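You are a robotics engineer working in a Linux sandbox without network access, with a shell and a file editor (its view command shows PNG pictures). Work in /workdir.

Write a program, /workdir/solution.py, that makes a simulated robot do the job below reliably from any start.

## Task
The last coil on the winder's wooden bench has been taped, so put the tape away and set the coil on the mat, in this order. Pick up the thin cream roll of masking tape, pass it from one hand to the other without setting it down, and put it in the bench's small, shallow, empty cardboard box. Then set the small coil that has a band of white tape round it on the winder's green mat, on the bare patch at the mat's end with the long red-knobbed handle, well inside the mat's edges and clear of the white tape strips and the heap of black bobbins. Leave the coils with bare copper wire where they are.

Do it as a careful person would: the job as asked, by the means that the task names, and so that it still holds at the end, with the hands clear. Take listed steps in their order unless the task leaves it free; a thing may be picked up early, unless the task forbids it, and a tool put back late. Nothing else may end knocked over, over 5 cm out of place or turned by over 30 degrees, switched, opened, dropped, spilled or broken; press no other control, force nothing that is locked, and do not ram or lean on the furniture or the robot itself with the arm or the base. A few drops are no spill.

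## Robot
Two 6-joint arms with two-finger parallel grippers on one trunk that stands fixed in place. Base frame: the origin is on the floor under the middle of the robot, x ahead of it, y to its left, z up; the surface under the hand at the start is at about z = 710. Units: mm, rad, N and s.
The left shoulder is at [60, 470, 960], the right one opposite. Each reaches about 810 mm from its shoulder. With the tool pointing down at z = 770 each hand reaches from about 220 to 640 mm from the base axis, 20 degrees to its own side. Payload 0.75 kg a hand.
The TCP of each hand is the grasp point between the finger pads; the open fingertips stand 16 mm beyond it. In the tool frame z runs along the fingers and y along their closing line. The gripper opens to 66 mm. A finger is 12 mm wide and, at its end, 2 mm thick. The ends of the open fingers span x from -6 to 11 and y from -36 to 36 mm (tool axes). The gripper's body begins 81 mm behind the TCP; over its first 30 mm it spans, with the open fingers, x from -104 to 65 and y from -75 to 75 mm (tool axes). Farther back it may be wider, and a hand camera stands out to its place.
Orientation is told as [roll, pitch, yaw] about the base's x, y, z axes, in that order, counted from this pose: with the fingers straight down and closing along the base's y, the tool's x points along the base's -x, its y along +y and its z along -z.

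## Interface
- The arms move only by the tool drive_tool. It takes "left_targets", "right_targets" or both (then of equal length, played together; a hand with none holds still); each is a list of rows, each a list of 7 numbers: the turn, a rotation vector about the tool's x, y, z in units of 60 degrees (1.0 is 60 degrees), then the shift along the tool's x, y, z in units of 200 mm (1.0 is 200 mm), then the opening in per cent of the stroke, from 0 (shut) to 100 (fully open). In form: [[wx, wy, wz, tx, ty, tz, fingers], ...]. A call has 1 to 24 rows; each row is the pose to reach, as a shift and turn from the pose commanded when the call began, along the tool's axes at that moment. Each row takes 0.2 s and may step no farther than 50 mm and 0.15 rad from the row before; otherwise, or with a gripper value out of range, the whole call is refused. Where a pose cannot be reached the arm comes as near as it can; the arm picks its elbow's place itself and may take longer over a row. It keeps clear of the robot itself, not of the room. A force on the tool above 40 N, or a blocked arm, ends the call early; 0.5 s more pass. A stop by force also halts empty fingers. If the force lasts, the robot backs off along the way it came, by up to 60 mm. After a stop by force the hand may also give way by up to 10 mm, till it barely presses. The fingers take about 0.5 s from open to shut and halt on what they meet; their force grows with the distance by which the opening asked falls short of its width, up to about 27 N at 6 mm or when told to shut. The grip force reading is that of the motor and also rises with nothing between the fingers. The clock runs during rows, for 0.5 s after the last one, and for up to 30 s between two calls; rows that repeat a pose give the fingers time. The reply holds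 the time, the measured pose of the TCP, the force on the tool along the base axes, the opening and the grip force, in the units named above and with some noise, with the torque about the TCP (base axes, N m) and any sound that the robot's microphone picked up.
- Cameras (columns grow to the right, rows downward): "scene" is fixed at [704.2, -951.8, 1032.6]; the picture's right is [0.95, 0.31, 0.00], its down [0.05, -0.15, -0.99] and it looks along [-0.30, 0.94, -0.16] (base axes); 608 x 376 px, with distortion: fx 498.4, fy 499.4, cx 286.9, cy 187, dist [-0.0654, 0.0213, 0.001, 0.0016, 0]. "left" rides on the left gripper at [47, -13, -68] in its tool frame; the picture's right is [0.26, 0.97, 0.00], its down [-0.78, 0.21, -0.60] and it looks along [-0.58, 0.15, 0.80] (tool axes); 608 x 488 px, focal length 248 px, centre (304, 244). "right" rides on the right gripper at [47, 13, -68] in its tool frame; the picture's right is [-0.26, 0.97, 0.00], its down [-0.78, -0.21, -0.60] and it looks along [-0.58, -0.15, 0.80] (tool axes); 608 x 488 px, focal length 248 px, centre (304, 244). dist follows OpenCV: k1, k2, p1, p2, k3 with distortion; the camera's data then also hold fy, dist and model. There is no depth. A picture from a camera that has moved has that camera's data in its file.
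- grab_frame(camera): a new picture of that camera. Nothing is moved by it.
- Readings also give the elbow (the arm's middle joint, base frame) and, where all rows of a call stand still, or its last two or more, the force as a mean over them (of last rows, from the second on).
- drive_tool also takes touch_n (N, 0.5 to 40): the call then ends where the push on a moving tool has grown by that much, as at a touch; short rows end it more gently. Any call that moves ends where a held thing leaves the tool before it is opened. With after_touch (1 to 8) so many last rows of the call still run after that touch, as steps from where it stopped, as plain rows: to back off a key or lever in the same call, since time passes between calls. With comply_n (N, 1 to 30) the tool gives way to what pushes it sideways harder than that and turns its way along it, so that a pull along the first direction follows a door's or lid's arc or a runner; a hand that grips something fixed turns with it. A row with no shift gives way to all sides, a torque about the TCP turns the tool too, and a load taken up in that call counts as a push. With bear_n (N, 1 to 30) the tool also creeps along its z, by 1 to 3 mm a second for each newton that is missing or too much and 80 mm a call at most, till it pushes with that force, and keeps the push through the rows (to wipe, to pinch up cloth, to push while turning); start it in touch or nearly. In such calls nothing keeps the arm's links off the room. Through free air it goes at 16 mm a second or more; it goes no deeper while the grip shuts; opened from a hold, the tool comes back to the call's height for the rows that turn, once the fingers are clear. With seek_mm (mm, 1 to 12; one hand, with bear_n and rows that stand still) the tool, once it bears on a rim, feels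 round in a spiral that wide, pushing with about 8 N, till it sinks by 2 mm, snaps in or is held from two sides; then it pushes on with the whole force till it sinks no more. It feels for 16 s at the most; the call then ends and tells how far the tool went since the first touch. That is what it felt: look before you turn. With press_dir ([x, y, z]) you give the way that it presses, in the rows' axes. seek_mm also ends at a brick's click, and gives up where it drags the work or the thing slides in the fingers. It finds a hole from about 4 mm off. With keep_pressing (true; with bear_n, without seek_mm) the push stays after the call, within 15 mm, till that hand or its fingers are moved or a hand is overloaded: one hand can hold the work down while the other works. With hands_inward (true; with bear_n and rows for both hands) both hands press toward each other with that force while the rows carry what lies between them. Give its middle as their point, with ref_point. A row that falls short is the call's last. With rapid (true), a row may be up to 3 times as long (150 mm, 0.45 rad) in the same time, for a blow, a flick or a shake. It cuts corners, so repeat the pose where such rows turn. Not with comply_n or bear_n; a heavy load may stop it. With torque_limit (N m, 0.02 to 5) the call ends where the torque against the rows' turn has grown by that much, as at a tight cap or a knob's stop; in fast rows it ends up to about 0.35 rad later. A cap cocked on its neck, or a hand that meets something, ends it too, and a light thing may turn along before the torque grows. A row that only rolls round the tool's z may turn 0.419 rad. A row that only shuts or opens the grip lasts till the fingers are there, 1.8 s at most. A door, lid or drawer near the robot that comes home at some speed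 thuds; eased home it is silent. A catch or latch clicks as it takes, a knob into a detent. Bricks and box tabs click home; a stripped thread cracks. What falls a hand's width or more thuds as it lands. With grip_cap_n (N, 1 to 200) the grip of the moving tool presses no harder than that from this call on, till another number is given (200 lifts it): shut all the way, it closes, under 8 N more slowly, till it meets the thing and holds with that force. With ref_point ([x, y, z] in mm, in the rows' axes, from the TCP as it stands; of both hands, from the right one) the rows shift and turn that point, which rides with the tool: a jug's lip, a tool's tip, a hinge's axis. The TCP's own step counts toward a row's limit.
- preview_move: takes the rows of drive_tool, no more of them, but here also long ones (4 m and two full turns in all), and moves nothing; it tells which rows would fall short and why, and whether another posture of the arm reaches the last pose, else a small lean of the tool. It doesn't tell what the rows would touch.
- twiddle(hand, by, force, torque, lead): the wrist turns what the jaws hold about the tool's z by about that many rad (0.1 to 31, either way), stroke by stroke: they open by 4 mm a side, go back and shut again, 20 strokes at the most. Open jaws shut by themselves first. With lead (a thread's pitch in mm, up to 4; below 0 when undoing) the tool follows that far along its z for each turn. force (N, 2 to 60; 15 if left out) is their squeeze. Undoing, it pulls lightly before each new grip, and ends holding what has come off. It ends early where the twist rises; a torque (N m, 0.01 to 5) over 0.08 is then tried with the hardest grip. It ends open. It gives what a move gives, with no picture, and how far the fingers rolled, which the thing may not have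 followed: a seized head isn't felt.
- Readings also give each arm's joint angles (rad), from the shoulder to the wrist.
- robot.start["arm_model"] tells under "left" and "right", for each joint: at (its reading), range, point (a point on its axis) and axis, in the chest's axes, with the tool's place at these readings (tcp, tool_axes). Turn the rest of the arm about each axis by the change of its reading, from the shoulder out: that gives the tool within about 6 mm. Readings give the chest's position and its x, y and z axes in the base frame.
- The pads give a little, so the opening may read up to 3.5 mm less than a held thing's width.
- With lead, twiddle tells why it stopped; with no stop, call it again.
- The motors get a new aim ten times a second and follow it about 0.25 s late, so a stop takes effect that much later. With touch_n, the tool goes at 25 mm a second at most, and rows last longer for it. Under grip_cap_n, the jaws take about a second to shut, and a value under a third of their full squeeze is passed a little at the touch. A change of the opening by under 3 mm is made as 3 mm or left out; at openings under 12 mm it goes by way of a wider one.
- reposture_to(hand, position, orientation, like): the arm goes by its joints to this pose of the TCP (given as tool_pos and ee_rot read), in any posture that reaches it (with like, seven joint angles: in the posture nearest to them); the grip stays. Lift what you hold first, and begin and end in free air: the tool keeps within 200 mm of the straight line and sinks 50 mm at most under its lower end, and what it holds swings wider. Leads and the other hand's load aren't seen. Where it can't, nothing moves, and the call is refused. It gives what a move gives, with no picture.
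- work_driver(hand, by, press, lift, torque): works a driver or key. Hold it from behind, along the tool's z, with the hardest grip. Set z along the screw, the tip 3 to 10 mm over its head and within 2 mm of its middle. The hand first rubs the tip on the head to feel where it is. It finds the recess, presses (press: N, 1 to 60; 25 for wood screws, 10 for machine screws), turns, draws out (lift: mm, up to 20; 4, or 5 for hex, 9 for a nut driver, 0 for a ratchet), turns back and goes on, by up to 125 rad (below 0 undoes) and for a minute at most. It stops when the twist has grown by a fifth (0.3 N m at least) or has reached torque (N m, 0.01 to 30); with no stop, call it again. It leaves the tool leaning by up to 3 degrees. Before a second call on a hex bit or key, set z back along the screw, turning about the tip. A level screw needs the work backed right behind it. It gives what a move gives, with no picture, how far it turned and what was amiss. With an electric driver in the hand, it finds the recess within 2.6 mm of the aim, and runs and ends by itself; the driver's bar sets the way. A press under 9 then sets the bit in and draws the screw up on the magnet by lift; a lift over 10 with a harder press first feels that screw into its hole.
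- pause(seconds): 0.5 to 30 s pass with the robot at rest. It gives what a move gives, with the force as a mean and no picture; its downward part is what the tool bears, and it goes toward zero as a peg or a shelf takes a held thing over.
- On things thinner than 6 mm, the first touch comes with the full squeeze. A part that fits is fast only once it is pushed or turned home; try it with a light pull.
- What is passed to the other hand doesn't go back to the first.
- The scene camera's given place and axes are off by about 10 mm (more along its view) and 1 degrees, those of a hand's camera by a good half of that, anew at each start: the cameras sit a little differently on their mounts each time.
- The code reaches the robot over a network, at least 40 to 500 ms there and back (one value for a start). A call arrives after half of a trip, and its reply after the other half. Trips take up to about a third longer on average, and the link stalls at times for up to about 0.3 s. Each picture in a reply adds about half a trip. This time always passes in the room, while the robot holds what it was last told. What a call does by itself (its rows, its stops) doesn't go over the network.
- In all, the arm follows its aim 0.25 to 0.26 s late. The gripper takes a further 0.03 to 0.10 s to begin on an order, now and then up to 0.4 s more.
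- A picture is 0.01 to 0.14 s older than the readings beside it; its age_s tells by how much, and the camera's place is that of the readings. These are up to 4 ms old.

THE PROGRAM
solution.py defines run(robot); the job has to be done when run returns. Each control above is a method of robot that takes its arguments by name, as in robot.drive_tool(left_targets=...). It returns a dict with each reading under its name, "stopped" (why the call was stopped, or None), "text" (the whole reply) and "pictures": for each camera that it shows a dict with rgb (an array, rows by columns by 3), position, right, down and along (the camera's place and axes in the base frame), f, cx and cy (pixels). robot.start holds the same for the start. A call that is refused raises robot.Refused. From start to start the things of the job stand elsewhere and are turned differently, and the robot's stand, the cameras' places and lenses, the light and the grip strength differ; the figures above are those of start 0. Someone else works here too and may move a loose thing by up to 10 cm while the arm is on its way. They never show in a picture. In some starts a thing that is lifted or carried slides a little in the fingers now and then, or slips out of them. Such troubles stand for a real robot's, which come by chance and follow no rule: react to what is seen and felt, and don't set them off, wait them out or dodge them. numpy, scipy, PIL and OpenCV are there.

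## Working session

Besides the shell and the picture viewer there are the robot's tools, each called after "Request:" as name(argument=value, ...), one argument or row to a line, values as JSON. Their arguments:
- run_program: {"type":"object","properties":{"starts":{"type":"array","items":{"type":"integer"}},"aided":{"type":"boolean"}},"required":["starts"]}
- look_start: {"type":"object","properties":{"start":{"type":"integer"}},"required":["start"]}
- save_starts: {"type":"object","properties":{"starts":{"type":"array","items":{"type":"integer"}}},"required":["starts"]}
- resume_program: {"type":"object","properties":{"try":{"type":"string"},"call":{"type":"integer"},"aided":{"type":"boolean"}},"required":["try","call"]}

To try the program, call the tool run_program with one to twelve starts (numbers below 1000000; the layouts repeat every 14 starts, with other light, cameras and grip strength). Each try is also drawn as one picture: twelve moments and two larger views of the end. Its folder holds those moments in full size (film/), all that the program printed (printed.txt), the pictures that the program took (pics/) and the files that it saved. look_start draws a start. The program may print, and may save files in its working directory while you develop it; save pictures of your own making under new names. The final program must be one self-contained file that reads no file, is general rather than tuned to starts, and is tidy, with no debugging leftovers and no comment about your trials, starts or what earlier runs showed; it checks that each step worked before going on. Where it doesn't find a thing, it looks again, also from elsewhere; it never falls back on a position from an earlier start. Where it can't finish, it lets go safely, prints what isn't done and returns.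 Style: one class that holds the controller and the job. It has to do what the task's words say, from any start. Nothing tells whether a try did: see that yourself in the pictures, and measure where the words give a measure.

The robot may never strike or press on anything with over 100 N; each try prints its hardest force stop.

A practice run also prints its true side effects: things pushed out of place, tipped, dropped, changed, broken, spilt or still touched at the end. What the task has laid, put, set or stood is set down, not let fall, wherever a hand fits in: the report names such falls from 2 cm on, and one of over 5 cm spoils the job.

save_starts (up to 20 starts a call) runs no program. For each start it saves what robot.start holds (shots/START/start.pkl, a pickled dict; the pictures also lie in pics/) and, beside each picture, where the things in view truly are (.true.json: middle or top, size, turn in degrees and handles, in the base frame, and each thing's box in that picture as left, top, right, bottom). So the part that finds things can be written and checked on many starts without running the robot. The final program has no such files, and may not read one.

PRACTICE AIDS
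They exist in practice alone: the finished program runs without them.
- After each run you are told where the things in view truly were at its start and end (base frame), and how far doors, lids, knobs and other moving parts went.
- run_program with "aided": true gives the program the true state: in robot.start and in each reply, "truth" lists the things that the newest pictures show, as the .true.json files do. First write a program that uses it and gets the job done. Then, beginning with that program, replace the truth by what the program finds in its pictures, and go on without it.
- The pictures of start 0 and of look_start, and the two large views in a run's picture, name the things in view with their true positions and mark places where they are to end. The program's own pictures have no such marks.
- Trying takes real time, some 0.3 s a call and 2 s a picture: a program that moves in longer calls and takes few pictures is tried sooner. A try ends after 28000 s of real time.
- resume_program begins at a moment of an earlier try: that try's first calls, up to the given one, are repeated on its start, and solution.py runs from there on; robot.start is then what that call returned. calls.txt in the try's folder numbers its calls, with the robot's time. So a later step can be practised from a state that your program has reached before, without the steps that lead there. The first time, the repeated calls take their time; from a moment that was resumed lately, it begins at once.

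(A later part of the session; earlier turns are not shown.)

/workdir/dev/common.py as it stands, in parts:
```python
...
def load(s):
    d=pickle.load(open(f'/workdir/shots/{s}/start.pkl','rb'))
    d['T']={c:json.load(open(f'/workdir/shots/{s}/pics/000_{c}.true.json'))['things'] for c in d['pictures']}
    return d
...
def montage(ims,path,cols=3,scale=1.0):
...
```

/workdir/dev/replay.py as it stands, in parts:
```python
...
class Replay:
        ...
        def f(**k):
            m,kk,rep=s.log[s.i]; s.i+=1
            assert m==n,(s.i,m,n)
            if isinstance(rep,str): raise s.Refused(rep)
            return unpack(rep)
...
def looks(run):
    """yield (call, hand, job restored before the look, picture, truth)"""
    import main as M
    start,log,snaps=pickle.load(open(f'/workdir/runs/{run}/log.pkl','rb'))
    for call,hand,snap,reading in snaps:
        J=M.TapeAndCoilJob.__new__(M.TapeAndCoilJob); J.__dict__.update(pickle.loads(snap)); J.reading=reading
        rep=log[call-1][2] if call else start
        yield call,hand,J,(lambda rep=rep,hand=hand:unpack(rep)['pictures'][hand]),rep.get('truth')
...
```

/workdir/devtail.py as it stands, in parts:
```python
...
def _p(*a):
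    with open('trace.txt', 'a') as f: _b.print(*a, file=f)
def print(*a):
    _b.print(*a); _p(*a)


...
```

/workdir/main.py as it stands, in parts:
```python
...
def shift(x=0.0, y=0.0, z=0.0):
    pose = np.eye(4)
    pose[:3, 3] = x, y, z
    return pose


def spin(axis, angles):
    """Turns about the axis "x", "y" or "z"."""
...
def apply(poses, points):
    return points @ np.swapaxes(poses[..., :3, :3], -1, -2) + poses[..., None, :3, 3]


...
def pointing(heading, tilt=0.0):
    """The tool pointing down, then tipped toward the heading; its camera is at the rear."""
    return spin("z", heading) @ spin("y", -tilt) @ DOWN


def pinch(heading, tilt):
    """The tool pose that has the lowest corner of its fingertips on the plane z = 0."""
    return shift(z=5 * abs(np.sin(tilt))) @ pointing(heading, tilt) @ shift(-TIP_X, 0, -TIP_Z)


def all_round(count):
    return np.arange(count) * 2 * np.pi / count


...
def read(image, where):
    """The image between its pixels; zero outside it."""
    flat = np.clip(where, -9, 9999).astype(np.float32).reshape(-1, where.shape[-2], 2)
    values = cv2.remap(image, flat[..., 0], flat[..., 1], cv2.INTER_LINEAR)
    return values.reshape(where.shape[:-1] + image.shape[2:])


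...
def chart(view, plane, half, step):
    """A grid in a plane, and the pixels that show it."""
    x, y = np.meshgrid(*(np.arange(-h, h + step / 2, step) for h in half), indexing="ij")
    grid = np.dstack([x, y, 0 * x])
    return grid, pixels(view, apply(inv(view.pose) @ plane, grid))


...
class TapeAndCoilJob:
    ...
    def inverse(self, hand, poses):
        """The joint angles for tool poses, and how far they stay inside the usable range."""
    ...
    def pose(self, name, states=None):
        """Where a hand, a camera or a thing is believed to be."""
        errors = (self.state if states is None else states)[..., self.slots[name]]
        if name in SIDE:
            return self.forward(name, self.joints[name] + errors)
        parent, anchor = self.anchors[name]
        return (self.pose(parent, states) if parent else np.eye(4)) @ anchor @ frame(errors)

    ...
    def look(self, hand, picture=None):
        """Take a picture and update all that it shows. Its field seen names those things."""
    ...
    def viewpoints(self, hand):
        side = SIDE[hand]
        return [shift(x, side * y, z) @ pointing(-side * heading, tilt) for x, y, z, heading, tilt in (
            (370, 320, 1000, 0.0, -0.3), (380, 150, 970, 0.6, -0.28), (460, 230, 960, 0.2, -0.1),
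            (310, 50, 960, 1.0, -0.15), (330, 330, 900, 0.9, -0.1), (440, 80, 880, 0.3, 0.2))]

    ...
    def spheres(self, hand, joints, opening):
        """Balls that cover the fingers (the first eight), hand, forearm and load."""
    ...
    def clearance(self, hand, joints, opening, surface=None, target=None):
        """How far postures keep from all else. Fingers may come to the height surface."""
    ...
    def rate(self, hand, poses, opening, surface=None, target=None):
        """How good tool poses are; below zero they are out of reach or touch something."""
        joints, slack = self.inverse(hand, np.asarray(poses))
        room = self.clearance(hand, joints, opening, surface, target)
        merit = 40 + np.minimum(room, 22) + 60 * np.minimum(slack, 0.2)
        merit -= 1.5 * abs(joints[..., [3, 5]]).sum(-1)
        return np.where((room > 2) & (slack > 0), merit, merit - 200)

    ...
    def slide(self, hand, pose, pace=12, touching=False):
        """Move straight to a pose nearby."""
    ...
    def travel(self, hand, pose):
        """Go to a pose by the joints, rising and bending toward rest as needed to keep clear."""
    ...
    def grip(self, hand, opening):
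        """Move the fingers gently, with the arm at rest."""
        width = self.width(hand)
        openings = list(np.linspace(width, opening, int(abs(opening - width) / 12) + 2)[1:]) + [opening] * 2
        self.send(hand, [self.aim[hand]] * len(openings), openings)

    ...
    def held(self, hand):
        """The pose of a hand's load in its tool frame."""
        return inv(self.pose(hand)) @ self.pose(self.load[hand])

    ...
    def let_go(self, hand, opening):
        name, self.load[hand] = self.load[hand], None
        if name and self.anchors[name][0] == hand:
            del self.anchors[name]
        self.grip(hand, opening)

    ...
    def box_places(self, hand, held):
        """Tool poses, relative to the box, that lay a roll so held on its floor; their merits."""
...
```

```bash
cd /workdir && sed -n '/LAY_ROLL/,/PICK_COIL/p' runs/015_start2009/trace.txt | cut -c1-170; echo; sed -n '/LAY_ROLL/,/PICK_COIL/p' runs/015_start2011/trace.txt | cut -c1-150; echo;  sed -n '/LAY_ROLL/,/PICK_COIL/p' runs/015_start1012/trace.txt | cut -c1-150
```

```text
[44 t=110] LAY_ROLL left
[47 t=123]   move left [268.9  13.8 886. ] miss [-2.1  2.4 -0.4] F [-3.2, 7.9, -4.0] w 5.5  
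[48 t=123]   look left ['box', 'roll'] z710.9 held [ 4.2 35.6  3.5] n [ 1.3 -1.8]
[49 t=126]   move left [267.1 -14.1 825. ] miss [-0.2 -1.1 -1.2] F [4.5, -12.3, -1.1] w 5.5  
[50 t=126]   look left ['box', 'roll'] z710.4 held [ 4.1 35.8  3.2] n [ 1.4 -1. ]
[51 t=129]   move left [269.1 -10.3 805.3] miss [ 0.2  2.1 -0.2] F [7.4, -15.4, -0.4] w 5.5  
[52 t=134]   move left [268.4 -12.6 729.9] miss [-0.5 -0.2 -1.6] F [7.7, -17.6, -5.8] w 5.5 T 
[53 t=135]   grip left 20 -> 20.2 0.1 F [-1.4, 1.1, 1.4]
[54 t=140]   move left [269.1 -12.5 841.9] miss [1.4 0.2 2.2] F [6.3, -12.5, 0.6] w 20.2  
[55 t=142]   grip left 66.0 -> 65.8 0.2 F [0.7, -1.7, -0.3]
[56 t=142]   look left ['roll'] z710.5  c[ 369.  -322.2]0.71/1.0/5
[58 t=149]   move left [ 370.6  319.  1001.1] miss [ 0.6 -1.   1.1] F [8.9, -3.2, 3.6] w 65.8  
[60 t=158]   move right [ 499.9 -210.5  923. ] miss [-1.8  1.8 -2.4] F [-1.6, -1.9, -5.4] w 66.0  
[61 t=158]   look right ['mat', 'roll'] z710.1  c[ 475.5 -189.5]0.86/0.0/5
[61 t=158] PICK_COIL right

[45 t=107] LAY_ROLL left
[47 t=117]   move left [270.5 -52.3 881.4] miss [-1.8  2.4 -2.8] F [8.5, -21.5, 1.9] w 5.4  
[48 t=117]   look left ['box', 'roll'] z708.8 held [  3.8 -35.8   1.6] n [-0.1  0.3]
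[49 t=120]   move left [296.7 -48.4 821. ] miss [ 0.4  2.2 -3.1] F [6.7, -18.2, -2.6] w 5.4  
[50 t=120]   look left ['roll'] z708.8 held [  3.8 -35.5   0.9] n [-0.7  0.4]
[50 t=120] SEARCH box
[52 t=128]   move left [ 368.7  319.3 1005.1] miss [-1.3 -0.7  5.1] F [-7.9, 4.0, -5.8] w 5.4  
[53 t=128]   look left ['roll'] z708.8 held [  3.9 -35.5   1. ] n [-1.   0.4]
[54 t=133]   move left [379.6 148.9 967. ] miss [-0.4 -1.1 -3. ] F [-0.4, -1.8, -2.6] w 5.4  
[55 t=133]   look left ['roll'] z708.8 held [  4.1 -35.3   0.3] n [-0.9  0.1]
[56 t=136]   move left [462.2 232.1 961.6] miss [2.2 2.1 1.6] F [3.5, -1.0, 0.4] w 5.4  
[57 t=136]   look left ['roll'] z708.8 held [  4.  -35.5   0.6] n [-0.3  0.1]
[58 t=141]   move left [309.5  48.6 958.2] miss [-0.5 -1.4 -1.8] F [3.6, -7.0, 0.5] w 5.4  
[59 t=141]   look left ['box', 'mat', 'roll'] z708.8 held [  3.8 -35.8   1. ] n [-0.1 -0.8]
[60 t=146]   move left [271.7 -54.1 883.2] miss [-1.   0.5 -0.9] F [6.8, -18.0, 2.1] w 5.4  
[61 t=146]   look left ['box', 'roll'] z708.8 held [  3.9 -35.8   0.6] n [-0.3 -0.8]
[62 t=150]   move left [296.7 -51.4 823.6] miss [-0.7 -0.5 -0.4] F [-7.5, 15.8, -3.3] w 5.4  
[63 t=150]   look left ['box', 'roll'] z708.6 held [  3.7 -35.7   0.8] n [ 0.2 -0.4]
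[64 t=152]   move left [297.3 -49.7 803.5] miss [ 0.2  1.4 -0.4] F [4.7, -12.4, -2.0] w 5.4  
[65 t=157]   move left [297.2 -51.6 728.5] miss [ 0.1 -0.5 -1.4] F [8.1, -21.8, -5.3] w 5.4 T 
[66 t=158]   grip left 20 -> 20.2 0.1 F [3.8, -11.1, -4.8]
[67 t=163]   move left [296.5 -52.3 842.4] miss [-0.5 -1.8  5.6] F [-7.3, 16.5, -2.9] w 20.2  
[68 t=165]   grip left 66.0 -> 65.9 0.1 F [-7.5, 14.5, -1.8]
[69 t=165]   look left ['box', 'roll'] z708.5 
[71 t=172]   move left [ 368.9  320.3 1001.7] miss [-1.1  0.3  1.7] F [6.5, -1.4, 2.9] w 65.9  
[73 t=180]   move right [ 509.8 -262.3  921.8] miss [ 0.1  1.2 -1.6] F [2.6, 0.8, -3.0] w 65.9  
[74 t=180]   look right ['box', 'mat', 'roll'] z708.8 
[74 t=180] PICK_COIL right

[44 t=102] LAY_ROLL left
[47 t=115]   move left [308.5  -0.2 887.2] miss [-1.8  0.4  0.6] F [-2.4, 3.0, -3.0] w 5.4  
[48 t=115]   look left ['box', 'roll'] z711.1 held [ 3.2 36.7  3.8] n [ 0.8 -1.7]
[49 t=119]   move left [293.8 -19.6 826.4] miss [-0.6  0.1 -0.2] F [-6.1, 10.3, -4.9] w 5.4  
[50 t=119]   look left ['roll'] z711.1 held [ 3.1 36.9  4.1] n [ 0.8 -1.6]
[50 t=119] SEARCH box
[52 t=127]   move left [ 369.9  319.5 1001.6] miss [-0.1 -0.5  1.6] F [0.0, -0.5, -2.8] w 5.4  
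[53 t=127]   look left ['roll'] z711.1 held [ 3.2 36.6  3.5] n [ 0.8 -1.2]
[54 t=131]   move left [380.8 150.8 969.2] miss [ 0.8  0.8 -0.8] F [7.2, -4.9, 1.5] w 5.4  
[55 t=131]   look left ['box', 'mat', 'roll'] z711.3 held [ 3.3 36.1  2.5] n [ 1.3 -0.3]
[56 t=137]   move left [313.7  -1.5 885.2] miss [ 1.2 -1.1 -1.8] F [6.8, -11.2, -1.8] w 5.4  
[57 t=137]   look left ['box', 'roll'] z711.4 held [ 3.1 36.8  3.6] n [ 1.7 -1.1]
[58 t=140]   move left [295.9 -18.7 824.8] miss [-0.5  0.9 -1.8] F [3.4, -6.5, -2.4] w 5.4  
[59 t=140]   look left ['roll'] z711.4 held [ 3.1 37.1  4.1] n [ 1.3 -0.7]
[60 t=143]   move left [294.9 -18.3 805.9] miss [-0.9  0.5 -0.7] F [3.7, -9.0, -3.1] w 5.4  
[61 t=147]   move left [296.5 -20.  734.4] miss [ 0.7 -1.1  1.8] F [-1.4, 1.4, -2.4] w 5.4 T 
[62 t=149]   grip left 20 -> 19.8 0.1 F [-0.3, 0.4, -2.0]
[63 t=153]   move left [296.7 -20.9 850.7] miss [ 0.3 -1.1  6. ] F [-0.6, 1.8, 0.4] w 19.8  
[64 t=155]   grip left 66.0 -> 65.9 0.1 F [-0.7, 0.0, 0.4]
[65 t=155]   look left ['box', 'roll'] z711.4  c[ 263.  -325.9]0.76/1.0/5
[67 t=163]   move left [ 369.4  320.  1000.9] miss [-0.6  0.   0.9] F [2.6, -2.9, 0.3] w 65.9  
[69 t=172]   move right [ 499.5 -215.6  923.1] miss [-1.4  1.3 -3.2] F [2.1, 1.0, -1.8] w 65.9  
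[70 t=172]   look right ['box', 'mat', 'roll'] z711.2  c[ 389.2 -219.4]0.78/0.0/4
[70 t=172] PICK_COIL right
```

```bash
cd /workdir && ls runs/015_start2009/film | head -20; python - <<'E'
from PIL import Image
import glob
fs=sorted(glob.glob('runs/015_start2009/film/*'))
ims=[Image.open(f) for f in fs]
print([(f.split('/')[-1],i.size) for f,i in zip(fs,ims)])
ims=[i for i in ims if i.size==ims[0].size][:12]
W,H=ims[0].size
c=(int(W*.28),int(H*.45),int(W*.62),int(H*.85))
w,h=(c[2]-c[0])*3//2,(c[3]-c[1])*3//2
o=Image.new('RGB',(w*4,h*3))
for k,i in enumerate(ims): o.paste(i.crop(c).resize((w,h)),(k%4*w,k//4*h))
o.save('pics/a.png')
E
cat dev/ov.py | head -40; cat dev/replay.py
```

```text
00_0s.png
01_15s.png
02_40s.png
03_51s.png
04_73s.png
05_88s.png
06_108s.png
07_123s.png
08_148s.png
09_171s.png
10_206s.png
11_221s.png
[('00_0s.png', (640, 400)), ('01_15s.png', (640, 400)), ('02_40s.png', (640, 400)), ('03_51s.png', (640, 400)), ('04_73s.png', (640, 400)), ('05_88s.png', (640, 400)), ('06_108s.png', (640, 400)), ('07_123s.png', (640, 400)), ('08_148s.png', (640, 400)), ('09_171s.png', (640, 400)), ('10_206s.png', (640, 400)), ('11_221s.png', (640, 400))]
import sys; sys.path[:0]=['dev','.']
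from replay import *
ims=[]
for a in sys.argv[1:]:
    run,calls=a.split(':'); want=list(map(int,calls.split(',')))
    for call,hand,J,pic,truth in looks(run):
        if want and call>=want[0]:
            want.pop(0); v=J.look(hand,pic()); im=overlay(J,v); cv2.putText(im,f'{run} {call} {hand}',(5,480),0,.7,(255,255,0),2); ims.append(im); print(run,call,hand,v.seen)
montage(ims,'/workdir/pics/a.png',min(3,len(ims)),0.8 if len(ims)>2 else 1)
import sys,os,pickle; sys.path[:0]=['/workdir/dev','/workdir']
from common import montage,np,cv2
def unpack(rep):
    rep=dict(rep)
    if rep.get('pictures'): rep['pictures']={c:dict(p,rgb=cv2.imdecode(p['rgb'],1)) for c,p in rep['pictures'].items()}
    return rep
class Replay:
    class Refused(Exception): pass
    def __init__(s,run):
        d=pickle.load(open(f'/workdir/runs/{run}/log.pkl','rb')); s.start=unpack(d[0]); s.log=d[1]; s.i=0
    def __getattr__(s,n):
        def f(**k):
            m,kk,rep=s.log[s.i]; s.i+=1
            assert m==n,(s.i,m,n)
            if isinstance(rep,str): raise s.Refused(rep)
            return unpack(rep)
        return f
def looks(run):
    """yield (call, hand, job restored before the look, picture, truth)"""
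    import main as M
    start,log,snaps=pickle.load(open(f'/workdir/runs/{run}/log.pkl','rb'))
    for call,hand,snap,reading in snaps:
        J=M.TapeAndCoilJob.__new__(M.TapeAndCoilJob); J.__dict__.update(pickle.loads(snap)); J.reading=reading
        rep=log[call-1][2] if call else start
        yield call,hand,J,(lambda rep=rep,hand=hand:unpack(rep)['pictures'][hand]),rep.get('truth')
def overlay(J,v):
    import main as M
    im=(v.rgb*(1+(1-v.clear[...,None])*[.5,0,0])).clip(0,255).astype(np.uint8)
    for n,o in M.OUTLINES.items():
        if n in J.anchors:
            for p in M.pixels(v,M.apply(np.linalg.inv(v.pose)@J.pose(n),o[:,:3])).clip(-9,999):
                cv2.circle(im,tuple(np.round(p).astype(int).tolist()),1,(0,255,0) if n in v.seen else (255,0,255),-1)
    for c in v.coils:
        p=M.pixels(v,M.apply(np.linalg.inv(v.pose),c.pose[None,:3,3]))[0]; cv2.drawMarker(im,tuple(np.round(p).astype(int).tolist()),(255,255,0),0,8)
    return im
if __name__=='__main__':
    run=sys.argv[1]
    if sys.argv[2]=='re':
        import solution; os.chdir(f'/workdir/runs/{run}'); solution.run(Replay(run))
    else:
        want=list(map(int,sys.argv[2:])); ims=[]
        for call,hand,J,pic,truth in looks(run):
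            if call in want:
                v=J.look(hand,pic()); im=overlay(J,v); cv2.putText(im,f'{call} {hand}',(5,20),0,.7,(255,255,0),2); ims.append(im); print(call,hand,v.seen)
        montage(ims,'/workdir/pics/a.png',min(3,len(ims)),0.8 if len(ims)>2 else 1)
```

View /workdir/pics/a.png

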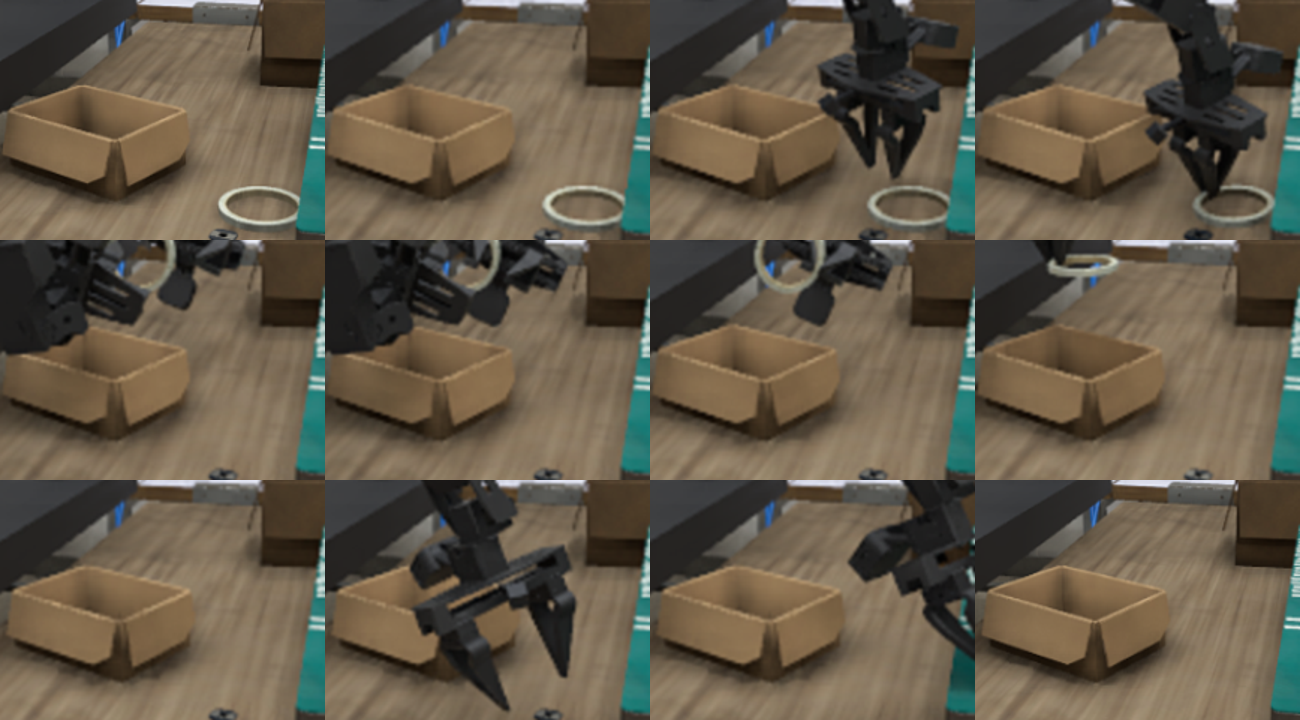

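```bash
cd /workdir && python dev/ov.py 015_start2009:48,50,56 015_start1012:50 015_start2011:50,55 && python - <<'E'
import sys; sys.path[:0]=['dev','.']
from replay import *
import main as M
np.set_printoptions(precision=2,suppress=True,linewidth=150)
for call,hand,J,pic,truth in looks('015_start2009'):
    if call==50:
        J.look(hand,pic())
        pl,me=J.box_places(hand,J.held(hand)); k=np.argmax(me); P=J.pose('box')@pl[k]
        print(k,k%5,me[k]); print(P); print(J.pose(hand)); print(J.pose('box'))
        for o in (5,18,20):
            print(o,J.clearance(hand,J.inverse(hand,P)[0],o,710))
        c,r=J.spheres(hand,J.inverse(hand,P)[0],18)
        print(np.c_[M.apply(np.linalg.inv(J.pose('box')),c),r][:17])
E
```

```text
015_start2009 48 left {'roll', 'box'}
015_start2009 50 left {'roll', 'box'}
015_start2009 56 left {'roll'}
015_start1012 50 left {'roll'}
015_start2011 50 left {'roll'}
015_start2011 55 left {'roll'}
35 0 63.45386992645721
[[  0.17   0.99  -0.01 268.91]
 [  0.99  -0.17   0.03 -12.38]
 [  0.02  -0.02  -1.   730.47]
 [  0.     0.     0.     1.  ]]
[[  0.17   0.99  -0.   265.8 ]
 [  0.99  -0.17  -0.   -13.84]
 [ -0.    -0.    -1.   824.6 ]
 [  0.     0.     0.     1.  ]]
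[[ -0.91  -0.42   0.   296.09]
 [  0.42  -0.91   0.    -8.95]
 [  0.     0.     1.   780.37]
 [  0.     0.     0.     1.  ]]
5 12.32501033277407
18 12.32501033277407
20 12.32501033277407
[[ 35.13  13.16 -59.65   7.  ]
 [ 37.61  14.29 -41.6   12.  ]
 [ 40.71  16.72 -19.57  19.  ]
 [ 40.25  20.43   8.36  23.  ]
 [ 13.88   7.48 -60.03   7.  ]
 [ 10.56   7.06 -42.09  12.  ]
 [  5.93   7.43 -20.19  19.  ]
 [  3.55  10.62   7.71  23.  ]
 [ 69.32  29.18  46.88  27.  ]
 [ 45.17  22.73  46.45  27.  ]
 [ 21.02  16.27  46.02  27.  ]
 [ -3.13   9.82  45.58  27.  ]
 [-27.28   3.36  45.15  27.  ]
 [  7.76  64.88  60.76  20.  ]
 [ -1.21  98.65  57.88  31.  ]
 [ 47.18 -30.03  27.52  19.  ]
 [ 20.12  17.04  85.    37.  ]]
```

View /workdir/pics/a.png

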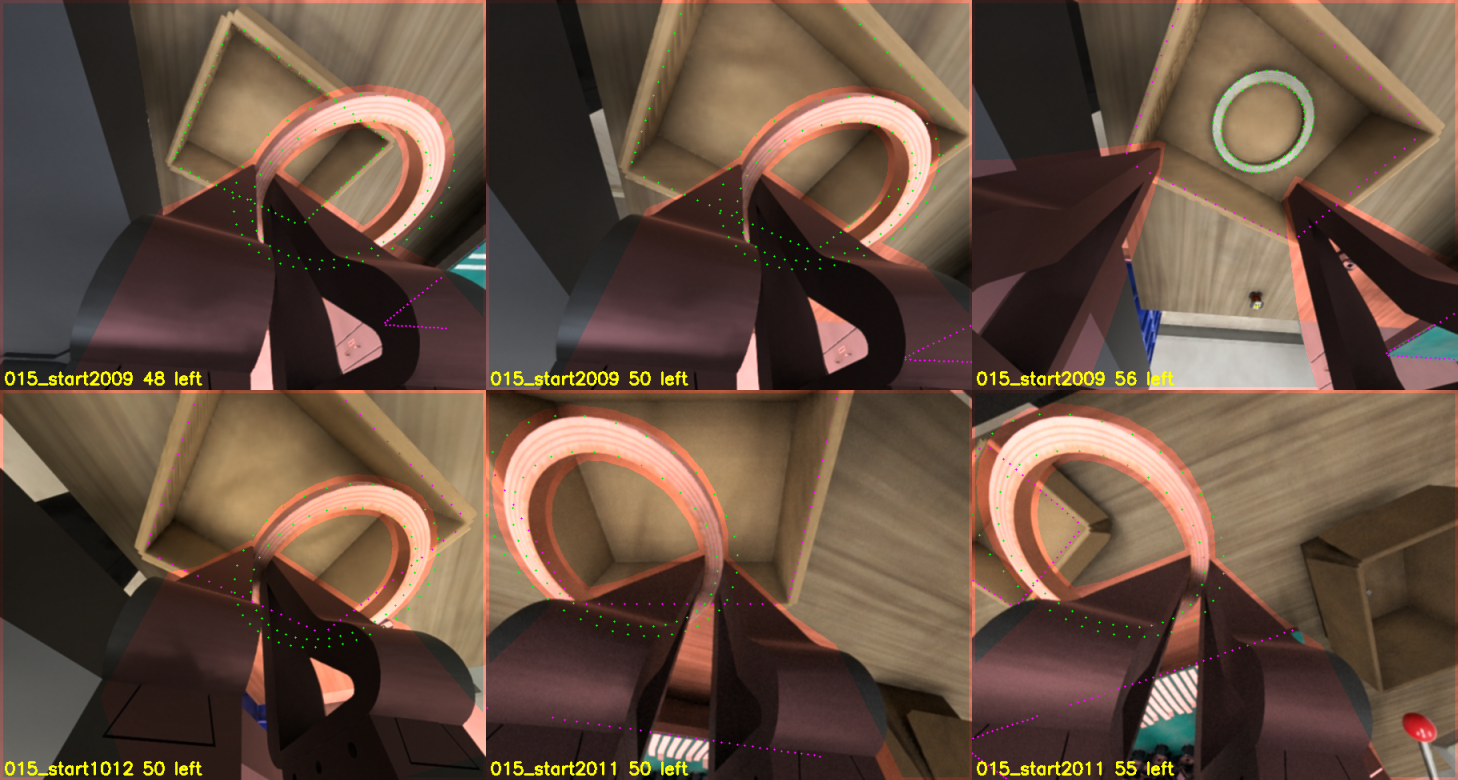

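```bash
cd /workdir && sed -n 20,46p runs/014_start8/trace.txt | cut -c1-200; python - <<'E'
import pickle
for r in ('014_start8','014_start0','014_start5'):
    start,log,snaps=pickle.load(open(f'/workdir/runs/{r}/log.pkl','rb'))
    last=None
    for i,(n,k,rep) in enumerate(log[:45]):
        if isinstance(rep,str): continue
        t=rep.get('truth'); t=t['things'] if isinstance(t,dict) else t
        c=[(x['centre'],x['yaw'],x.get('tilt')) for x in t or [] if x['name']=='taped coil']
        if c!=last: print(r,i+1,n,rep['time'],c,rep.get('sound'),rep['right_tool_pos'],rep['right_ee_rot'])
        last=c
E
```

```text
[21 t=55] INSPECT
[22 t=60]   move right [ 405.2 -343.3  763.2] miss [ 0.2 -0.5 -0.4] F [7.2, 1.8, -3.1] w 65.9  
[23 t=60]   look right [] roll[-8.5  0.3 -0.3] box[-6.5  2.3 -0.3] mat[-10.9  -1.   -0.4] z709.7  c[ 468.2 -316.8]0.83/0.0/9
[25 t=70]   move right [ 461.2 -313.1  782.6] miss [0.3 0.6 0.5] F [1.7, 0.2, -0.4] w 65.9  
[26 t=70]   look right ['roll'] roll[-9.   0.3 -0.8] box[-6.8  2.3 -0.7] mat[-12.   -1.2  -0.8] z709.2  c[ 468.8 -316.8]0.82/0.0/9
[27 t=74]   move right [ 461.2 -314.3  754.8] miss [-0.4 -0.5  0. ] F [-1.0, -0.7, -0.7] w 65.9  
[28 t=74]   look right ['roll'] roll[-8.8  0.5 -0.7] box[-6.7  2.5 -0.7] coil[-9.  -0.8 -0.2] mat[-11.8  -0.9  -0.8] z709.3  c[ 469.  -316.6]0.74/0.0/9
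[29 t=76]   grip right 50 -> 50.0 0.1 F [-1.6, -2.6, 0.1]
[30 t=81]   move right [ 460.8 -313.6  726.1] miss [-0.9  0.  -0.7] F [-4.2, -1.8, 0.5] w 50.0  
[31 t=84]   grip right 0 -> 23.8 23.1 F [1.5, 1.3, 0.1]
[32 t=87]   move right [ 461.  -314.8  770.5] miss [-1.4 -1.9 -1.6] F [-4.2, -3.3, 0.0] w 23.8  
[32 t=87] SET_COIL right
[33 t=89]   move right [ 450.4 -314.9  797.2] miss [ 0.8 -0.1 -0.5] F [7.7, 5.3, -3.4] w 23.8  
DROP at [ 447.3 -314.8  803.2]
Trouble: the coil is not in the right hand
[34 t=92] RECOVER
[35 t=93]   grip right 14.0 -> 13.7 0.1 F [2.6, 1.7, -1.6]
[36 t=96]   grip right 66.0 -> 65.5 0.1 F [0.6, -0.9, -2.4]
[36 t=96] PICK_COIL right
[38 t=106]   move right [ 369.8 -320.5 1002.5] miss [-0.2 -0.5  2.5] F [5.7, 0.3, 2.6] w 65.5  
[39 t=106]   look right ['mat', 'roll'] roll[-9.   0.6 -0.6] box[-6.8  2.5 -0.6] mat[-12.   -0.9  -0.7] z709.4  c[ 529.5 -241.3]0.76/0.0/1 c[ 317.  -419.3]0.77/1.0/2
TRUE {'name': 'taped coil', 'centre': [538.0, -241.0, 719.0], 'size': [26.0, 24.0, 19.0], 'yaw': -5.0, 'tilt': 0, 'foot_top_z': [710.0, 729.0]}
[39 t=106] INSPECT
[40 t=111]   move right [ 464.  -267.2  762.6] miss [-0.8  0.9 -0.7] F [-4.1, -1.5, -2.7] w 65.5  
[41 t=111]   look right [] roll[-9.   0.6 -0.6] box[-6.8  2.5 -0.5] mat[-12.1  -0.9  -0.6] z709.4  c[ 528.  -243.6]0.84/0.0/9
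Trouble: there is no free way to take the coil to the mat
[41 t=111] RECOVER
014_start8 1 reposture_to 1.4 [([478.0, -316.0, 719.0], -5.0, 0)] None [346.1, -405.4, 1024.7] [-0.004, 0.007, 0.002]
014_start8 31 drive_tool 83.5 [([479.0, -314.0, 720.0], -7.0, 0)] None [460.9, -287.8, 728.4] [-0.052, 0.499, 2.815]
014_start8 32 drive_tool 87.3 [([478.0, -316.0, 763.0], -7.0, 0)] None [462.2, -290.7, 773.3] [-0.044, 0.517, 2.817]
014_start8 33 drive_tool 89.3 [([467.0, -317.0, 790.0], -8.0, 1)] None [452.6, -291.7, 800.6] [-0.042, 0.529, 2.814]
014_start8 34 drive_tool 91.7 [([538.0, -241.0, 719.0], -5.0, 0)] None [451.7, -291.7, 800.4] [-0.04, 0.525, 2.819]
014_start0 1 reposture_to 1.6 [([428.0, -291.0, 719.0], -122.0, 0)] None [390.9, -449.6, 1053.2] [0.002, 0.009, 0.002]
014_start0 28 drive_tool 80.5 [([429.0, -292.0, 720.0], -122.0, 0)] None [433.7, -281.1, 726.0] [-0.054, 0.48, 1.004]
014_start0 29 drive_tool 83.5 [([429.0, -292.0, 765.0], -121.0, 0)] None [432.9, -280.5, 771.9] [-0.049, 0.48, 1.01]
014_start0 30 drive_tool 88.8 [([553.0, -316.0, 847.0], -47.0, 5)] None [545.8, -305.1, 857.7] [-0.071, 0.435, 2.292]
014_start0 31 drive_tool 91.5 [([636.0, -157.0, 719.0], -95.0, 180)] None [545.3, -305.2, 857.8] [-0.07, 0.433, 2.29]
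014_start5 1 reposture_to 1.4 [([328.0, -194.0, 719.0], 169.0, 0)] None [300.6, -188.0, 1091.3] [-0.009, 0.007, 0.002]
014_start5 27 drive_tool 76.0 [([328.0, -194.0, 720.0], 171.0, 1)] None [334.9, -190.0, 729.0] [-0.014, 0.552, 1.459]
014_start5 28 drive_tool 78.9 [([327.0, -195.0, 768.0], 172.0, 1)] None [334.3, -190.7, 776.8] [-0.014, 0.548, 1.459]
014_start5 29 drive_tool 82.5 [([430.0, -198.0, 811.0], -155.0, 7)] None [431.8, -194.8, 820.6] [0.012, 0.438, 2.049]
014_start5 30 drive_tool 84.8 [([393.0, -135.0, 724.0], -141.0, 156)] None [430.6, -195.5, 821.2] [0.016, 0.442, 2.047]
```

```bash
cd /workdir && cat > dev/inj_lie.py <<'E'


def _inject(J, rec):
    rng = np.random.default_rng(int(abs(rec.start['left_tool_pos'][0]) * 10))
    J.put_tape_away = lambda: None
    def lay(hand):
        H = J.held(hand); tilt = np.arctan2(inv(H)[0, 2], -inv(H)[2, 2]); t2 = tilt - np.sign(tilt) * 1.2
        _p('tilt', tilt, t2)
        g = shift(6 * np.tan(t2), 0, 10) @ pinch(0, t2)
        poses = np.array([J.pose('bench') @ shift(x, y) @ spin('z', yaw) @ g for x in (400, 440) for y in (-100, -170, -240, -300) for yaw in all_round(12)])
        m = J.rate(hand, poses, 44, J.pose('bench')[2, 3]) + rng.uniform(0, 8, len(poses))
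        m -= 100 * (norm(poses[:, :2, 3] - J.pose('roll')[:2, 3], axis=1) < 90)
        P = poses[m.argmax()]
        J.travel(hand, shift(z=40) @ P); J.slide(hand, P, 6, touching=True); J.let_go(hand, 50); J.slide(hand, P @ shift(z=-50)); J.grip(hand, 66)
        J.look(hand)
        t = rec.truth.get('coil'); _p('TRUE', t)
        for h, back, up, ti in ((0, 70, 45, 0), (1.0, 40, 55, .35), (2.4, 0, 60, -0.5), (0.5, 0, 110, 0)):
            P = shift(*t['centre']) @ spin('z', h) @ shift(-back, 0, up) @ pointing(0, ti)
            if J.rate('right', P, 66) > 0: J.travel('right', P); J.look('right')
        for P in J.viewpoints(hand)[:3]: J.travel(hand, P); J.look(hand)
        raise SystemError
    J.set_coil = lay
E
cat main.py devtail.py dev/inj_lie.py > solution.py
```

```text
(no output)
```

Request:
run_program(
  starts=[0,8,5],
  aided=true,
)

```text
start 0: the program ran to its end; ended at 151 s after 52 calls; force stops 0; side effects: none; picture: runs/016_start0/film.png
truly, at the start (base frame, mm): started masking tape roll middle [550.0, -203.0, 714.0], turned -63.0 degrees; empty packing box middle [328.0, 27.0, 745.0], turned -28.0 degrees; taped coil middle [428.0, -291.0, 719.0], turned -122.0 degrees; green mat top [655.0, -305.0, 800.0], turned -90.0 degrees; tape strip middle [610.0, 17.0, 800.0], turned -87.0 degrees; tape strip middle [609.0, -27.0, 800.0], turned -86.0 degrees; tape strip middle [609.0, -41.0, 800.0], turned -86.0 degrees; wound coil middle [698.0, -326.0, 937.0], turned -90.0 degrees; wound coil middle [698.0, 74.0, 937.0], turned -90.0 degrees; wound coil middle [698.0, -26.0, 937.0], turned -90.0 degrees; loosely wound reject coil middle [259.0, -420.0, 719.0], turned -90.0 degrees; tape strip end middle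 [678.0, 23.0, 805.0], turned to 71.7 degrees (shut 0.0, open 110.0); wound coil middle [698.0, 174.0, 937.0], turned -90.0 degrees; wound coil middle [698.0, -126.0, 937.0], turned -90.0 degrees; tape strip end middle [681.0, -62.0, 800.0], turned to -0.0 degrees (shut 0.0, open 110.0); wound coil middle [698.0, -226.0, 937.0], turned -90.0 degrees
truly, at the end (base frame, mm): started masking tape roll middle [550.0, -203.0, 714.0], turned -63.0 degrees; empty packing box middle [328.0, 27.0, 745.0], turned -28.0 degrees; taped coil middle [405.0, -241.0, 723.0], turned 118.0 degrees; green mat top [655.0, -305.0, 800.0], turned -90.0 degrees; tape strip middle [607.0, -225.0, 800.0], turned -85.0 degrees; tape strip middle [608.0, -203.0, 800.0], turned -85.0 degrees; tape strip length middle [620.0, -224.0, 800.0], turned to -0.1 degrees (shut 0.0, open 110.0); tape strip length middle [620.0, -202.0, 800.0], turned to -0.1 degrees (shut 0.0, open 110.0); tape strip length middle [632.0, -223.0, 800.0], turned to 0.1 degrees (shut 0.0, open 110.0); tape strip length middle [632.0, -201.0, 800.0], turned to 0.1 degrees (shut 0.0, open 110.0); wound coil middle [698.0, -226.0, 937.0], turned -90.0 degrees; tape strip middle [610.0, -129.0, 800.0], turned -87.0 degrees; tape strip length middle [643.0, -222.0, 800.0], turned to 0.0 degrees (shut 0.0, open 110.0); tape strip length middle [644.0, -200.0, 800.0], turned to -0.0 degrees (shut 0.0, open 110.0); tape strip middle [609.0, -113.0, 800.0], turned -87.0 degrees; tape strip length middle [622.0, -128.0, 800.0], turned to -0.1 degrees (shut 0.0, open 110.0)
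truly, parts that move: tape strip end turns from 0 (shut) to 110 (open) degrees: 71.7 at the start, 71.7 to 71.7 on the way, 71.7 at the end; tape strip end turns from 0 (shut) to 110 (open) degrees: -0 at the start, -0 to -0 on the way, -0 at the end; turret clamp lever turns from 0 (shut) to 55 (open) degrees: -0 at the start, -0 to -0 on the way, -0 at the end; emergency stop knob slides from 0 (shut) to 7 (open) mm: 0 at the start, 0 to 0 on the way, 0 at the end; red stop button slides from 0 (shut) to 4 (open) mm: -0 at the start, -0 to -0 on the way, -0 at the end; green start button slides from 0 (shut) to 4 (open) mm: -0 at the start, -0 to -0 on the way, -0 at the end; tape strip length turns from 0 (shut) to 110 (open) degrees: -0.1 at the start, -0.1 to -0.1 on the way, -0.1 at the end; tape strip length turns from 0 (shut) to 110 (open) degrees: -0.1 at the start, -0.1 to -0.1 on the way, -0.1 at the end
Traceback (most recent call last):
  File "solution.py", line 1295, in run
    J.run()
    ~~~~~^^
  File "solution.py", line 1191, in run
    trouble = self.attempt(step)
  File "solution.py", line 1174, in attempt
    step()
    ~~~~^^
  File "solution.py", line 1135, in put_coil_on_mat
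    self.set_coil(hand)
    ~~~~~~~~~~~~~^^^^^^
  File "solution.py", line 1321, in lay
    raise SystemError
SystemError

start 8: the program ran to its end; ended at 149 s after 56 calls; force stops 0; side effects: none; picture: runs/016_start8/film.png
truly, at the start (base frame, mm): started masking tape roll middle [382.0, -224.0, 714.0], turned -155.0 degrees; empty packing box middle [371.0, 90.0, 745.0], turned 161.0 degrees; taped coil middle [478.0, -316.0, 719.0], turned -5.0 degrees; green mat top [605.0, -305.0, 800.0], turned -90.0 degrees; loosely wound reject coil middle [328.0, -420.0, 719.0], turned -90.0 degrees; wound coil middle [648.0, -326.0, 937.0], turned -90.0 degrees; wound coil middle [648.0, -226.0, 937.0], turned -90.0 degrees; wound coil middle [648.0, 74.0, 937.0], turned -90.0 degrees; wound coil middle [648.0, -26.0, 937.0], turned -90.0 degrees; tape strip middle [557.0, -70.0, 800.0], turned -86.0 degrees; tape strip middle [557.0, -85.0, 800.0], turned -86.0 degrees; tape strip middle [560.0, -100.0, 800.0], turned -86.0 degrees; wound coil middle [648.0, 174.0, 937.0], turned -90.0 degrees; wound coil middle [648.0, -126.0, 937.0], turned -90.0 degrees; tape strip length middle [572.0, -128.0, 800.0], turned to -0.1 degrees (shut 0.0, open 110.0); tape strip length middle [584.0, -112.0, 800.0], turned to 0.1 degrees (shut 0.0, open 110.0)
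truly, at the end (base frame, mm): started masking tape roll middle [382.0, -224.0, 714.0], turned -155.0 degrees; empty packing box middle [371.0, 90.0, 745.0], turned 161.0 degrees; taped coil middle [443.0, -296.0, 723.0], turned -67.0 degrees; green mat top [605.0, -305.0, 800.0], turned -90.0 degrees; wound coil middle [648.0, -226.0, 937.0], turned -90.0 degrees; tape strip middle [557.0, -225.0, 800.0], turned -85.0 degrees; tape strip middle [558.0, -203.0, 800.0], turned -85.0 degrees; tape strip length middle [570.0, -224.0, 800.0], turned to -0.1 degrees (shut 0.0, open 110.0); tape strip length middle [570.0, -202.0, 800.0], turned to -0.1 degrees (shut 0.0, open 110.0); tape strip length middle [582.0, -223.0, 800.0], turned to 0.1 degrees (shut 0.0, open 110.0); tape strip length middle [582.0, -201.0, 800.0], turned to 0.1 degrees (shut 0.0, open 110.0); wound coil middle [648.0, -326.0, 937.0], turned -90.0 degrees; tape strip length middle [593.0, -222.0, 800.0], turned to 0.0 degrees (shut 0.0, open 110.0); tape strip length middle [594.0, -200.0, 800.0], turned to -0.0 degrees (shut 0.0, open 110.0); wound coil middle [648.0, -126.0, 937.0], turned -90.0 degrees; tape strip length middle [605.0, -221.0, 800.0], turned to -0.1 degrees (shut 0.0, open 110.0)
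truly, parts that move: tape strip length turns from 0 (shut) to 110 (open) degrees: -0.1 at the start, -0.1 to -0.1 on the way, -0.1 at the end; tape strip length turns from 0 (shut) to 110 (open) degrees: 0.1 at the start, 0.1 to 0.1 on the way, 0.1 at the end; turret clamp lever turns from 0 (shut) to 55 (open) degrees: -0 at the start, -0 to -0 on the way, -0 at the end; emergency stop knob slides from 0 (shut) to 7 (open) mm: 0 at the start, 0 to 0 on the way, 0 at the end; green start button slides from 0 (shut) to 4 (open) mm: -0 at the start, -0 to -0 on the way, -0 at the end; tape strip length turns from 0 (shut) to 110 (open) degrees: -0.1 at the start, -0.1 to -0.1 on the way, -0.1 at the end; tape strip length turns from 0 (shut) to 110 (open) degrees: -0.1 at the start, -0.1 to -0.1 on the way, -0.1 at the end; tape strip length turns from 0 (shut) to 110 (open) degrees: 0.1 at the start, 0.1 to 0.1 on the way, 0.1 at the end
Traceback (most recent call last):
  File "solution.py", line 1295, in run
    J.run()
    ~~~~~^^
  File "solution.py", line 1191, in run
    trouble = self.attempt(step)
  File "solution.py", line 1174, in attempt
    step()
    ~~~~^^
  File "solution.py", line 1135, in put_coil_on_mat
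    self.set_coil(hand)
    ~~~~~~~~~~~~~^^^^^^
  File "solution.py", line 1321, in lay
    raise SystemError
SystemError

start 5: the program ran to its end; ended at 140 s after 51 calls; force stops 0; side effects: none; picture: runs/016_start5/film.png
truly, at the start (base frame, mm): started masking tape roll middle [356.0, -92.0, 714.0], turned 15.0 degrees; empty packing box middle [381.0, 162.0, 745.0], turned 52.0 degrees; taped coil middle [328.0, -194.0, 719.0], turned 169.0 degrees; green mat top [605.0, -205.0, 800.0], turned -90.0 degrees; tape strip middle [557.0, 88.0, 800.0], turned -87.0 degrees; tape strip middle [559.0, 73.0, 800.0], turned -86.0 degrees; tape strip middle [559.0, 59.0, 800.0], turned -86.0 degrees; tape strip middle [559.0, 44.0, 800.0], turned -86.0 degrees; tape strip middle [558.0, 103.0, 800.0], turned -87.0 degrees; tape strip middle [557.0, 30.0, 800.0], turned -86.0 degrees; tape strip middle [556.0, 132.0, 800.0], turned -87.0 degrees; tape strip middle [560.0, 117.0, 800.0], turned -87.0 degrees; tape strip middle [557.0, 15.0, 800.0], turned -86.0 degrees; tape strip length middle [569.0, 89.0, 800.0], turned to -0.1 degrees (shut 0.0, open 110.0); tape strip length middle [571.0, 74.0, 800.0], turned to -0.1 degrees (shut 0.0, open 110.0); tape strip length middle [571.0, 59.0, 800.0], turned to -0.1 degrees (shut 0.0, open 110.0)
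truly, at the end (base frame, mm): started masking tape roll middle [356.0, -92.0, 714.0], turned 15.0 degrees; empty packing box middle [381.0, 162.0, 745.0], turned 52.0 degrees; taped coil middle [437.0, -177.0, 722.0], turned -180.0 degrees; green mat top [605.0, -205.0, 800.0], turned -90.0 degrees; wound coil middle [648.0, -226.0, 937.0], turned -90.0 degrees; tape strip middle [557.0, -125.0, 800.0], turned -85.0 degrees; wound coil middle [648.0, -126.0, 937.0], turned -90.0 degrees; tape strip length middle [570.0, -124.0, 800.0], turned to -0.1 degrees (shut 0.0, open 110.0); tape strip middle [558.0, -103.0, 800.0], turned -85.0 degrees; tape strip length middle [582.0, -123.0, 800.0], turned to 0.1 degrees (shut 0.0, open 110.0); tape strip length middle [570.0, -102.0, 800.0], turned to -0.1 degrees (shut 0.0, open 110.0); tape strip length middle [593.0, -122.0, 800.0], turned to 0.0 degrees (shut 0.0, open 110.0); tape strip length middle [582.0, -101.0, 800.0], turned to 0.1 degrees (shut 0.0, open 110.0); tape strip length middle [605.0, -121.0, 800.0], turned to -0.1 degrees (shut 0.0, open 110.0); tape strip length middle [594.0, -100.0, 800.0], turned to -0.0 degrees (shut 0.0, open 110.0); tape strip length middle [617.0, -120.0, 800.0], turned to 0.0 degrees (shut 0.0, open 110.0)
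truly, parts that move: tape strip length turns from 0 (shut) to 110 (open) degrees: -0.1 at the start, -0.1 to -0.1 on the way, -0.1 at the end; tape strip length turns from 0 (shut) to 110 (open) degrees: -0.1 at the start, -0.1 to -0.1 on the way, -0.1 at the end; tape strip length turns from 0 (shut) to 110 (open) degrees: -0.1 at the start, -0.1 to -0.1 on the way, -0.1 at the end; turret clamp lever turns from 0 (shut) to 55 (open) degrees: -0 at the start, -0 to -0 on the way, -0 at the end; tape strip length turns from 0 (shut) to 110 (open) degrees: -0.1 at the start, -0.1 to -0.1 on the way, -0.1 at the end; tape strip length turns from 0 (shut) to 110 (open) degrees: -0.1 at the start, -0.1 to -0.1 on the way, -0.1 at the end; tape strip length turns from 0 (shut) to 110 (open) degrees: -0.1 at the start, -0.1 to -0.1 on the way, -0.1 at the end; tape strip length turns from 0 (shut) to 110 (open) degrees: -0.1 at the start, -0.1 to -0.1 on the way, -0.1 at the end
Traceback (most recent call last):
  File "solution.py", line 1295, in run
    J.run()
    ~~~~~^^
  File "solution.py", line 1191, in run
    trouble = self.attempt(step)
  File "solution.py", line 1174, in attempt
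    step()
    ~~~~^^
  File "solution.py", line 1135, in put_coil_on_mat
    self.set_coil(hand)
    ~~~~~~~~~~~~~^^^^^^
  File "solution.py", line 1321, in lay
    raise SystemError
SystemError
```

```bash
cd /workdir && grep -h -E "TRUE|tilt -?0" runs/016_start*/trace.txt | cut -c1-200; cat > dev/t_lie.py <<'E'
import sys; sys.path[:0]=['dev','.']
from replay import *
import main as M
from numpy.linalg import inv,norm
np.set_printoptions(precision=1,suppress=True,linewidth=150)
ims=[];data=[]
for run in ('016_start0','016_start5','016_start8'):
    for call,hand,J,pic,truth in looks(run):
        t=truth['things'] if isinstance(truth,dict) else truth
        c=[x for x in t or [] if x['name']=='taped coil']
        if not c or c[0].get('tilt',0)<30: continue
        v=J.look(hand,pic()); c=c[0]
        near=min(v.coils,key=lambda k:norm(k.pose[:2,3]-c['centre'][:2]),default=None)
        ok=near is not None and norm(near.pose[:2,3]-c['centre'][:2])<25
        P=M.shift(*(near.pose[:2,3] if ok else c['centre'][:2]),J.pose('bench')[2,3]+13)
        e=v.pose[:3,3]-P[:3,3]
        print(run,call,ok,ok and round(near.score,2),'ang %.0f d %.0f'%(np.degrees(np.arctan2(norm(e[:2]),e[2])),norm(e)))
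        g,w=M.chart(v,P,(32,32),0.4); ims.append(M.read(v.rgb,w).clip(0,255).astype(np.uint8))
montage(ims,'/workdir/pics/a.png',8,1)
E
python dev/t_lie.py
```

```text
tilt -0.49258193536980094 0.7074180646301991
TRUE {'name': 'taped coil', 'centre': [405.0, -241.0, 723.0], 'size': [26.0, 24.0, 19.0], 'yaw': 118.0, 'tilt': 90, 'foot_top_z': [710.0, 736.0]}
tilt -0.4931399034875214 0.7068600965124785
TRUE {'name': 'taped coil', 'centre': [437.0, -177.0, 722.0], 'size': [26.0, 24.0, 19.0], 'yaw': -180.0, 'tilt': 90, 'foot_top_z': [710.0, 734.0]}
tilt -0.498984741838729 0.701015258161271
TRUE {'name': 'taped coil', 'centre': [443.0, -296.0, 723.0], 'size': [26.0, 24.0, 19.0], 'yaw': -67.0, 'tilt': 90, 'foot_top_z': [710.0, 736.0]}
016_start0 34 True 0.43 ang 57 d 138
016_start0 37 True 0.47 ang 45 d 175
016_start0 40 True 0.42 ang 47 d 162
016_start0 43 True 0.49 ang 6 d 156
016_start0 46 True 0.46 ang 15 d 199
016_start0 48 False False ang 14 d 382
016_start0 50 True 0.47 ang 17 d 352
016_start0 52 False False ang 3 d 322
016_start5 33 True 0.47 ang 59 d 147
016_start5 36 True 0.51 ang 47 d 160
016_start5 39 True 0.52 ang 49 d 153
016_start5 42 True 0.47 ang 10 d 139
016_start5 45 True 0.47 ang 15 d 185
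016_start5 47 False False ang 23 d 385
016_start5 49 False False ang 16 d 332
016_start5 51 True 0.51 ang 9 d 313
016_start8 38 True 0.48 ang 57 d 143
016_start8 41 True 0.48 ang 43 d 150
016_start8 44 True 0.46 ang 42 d 140
016_start8 47 True 0.46 ang 4 d 137
016_start8 50 True 0.48 ang 10 d 178
016_start8 52 False False ang 15 d 363
016_start8 54 False False ang 28 d 359
016_start8 56 False False ang 13 d 314
```

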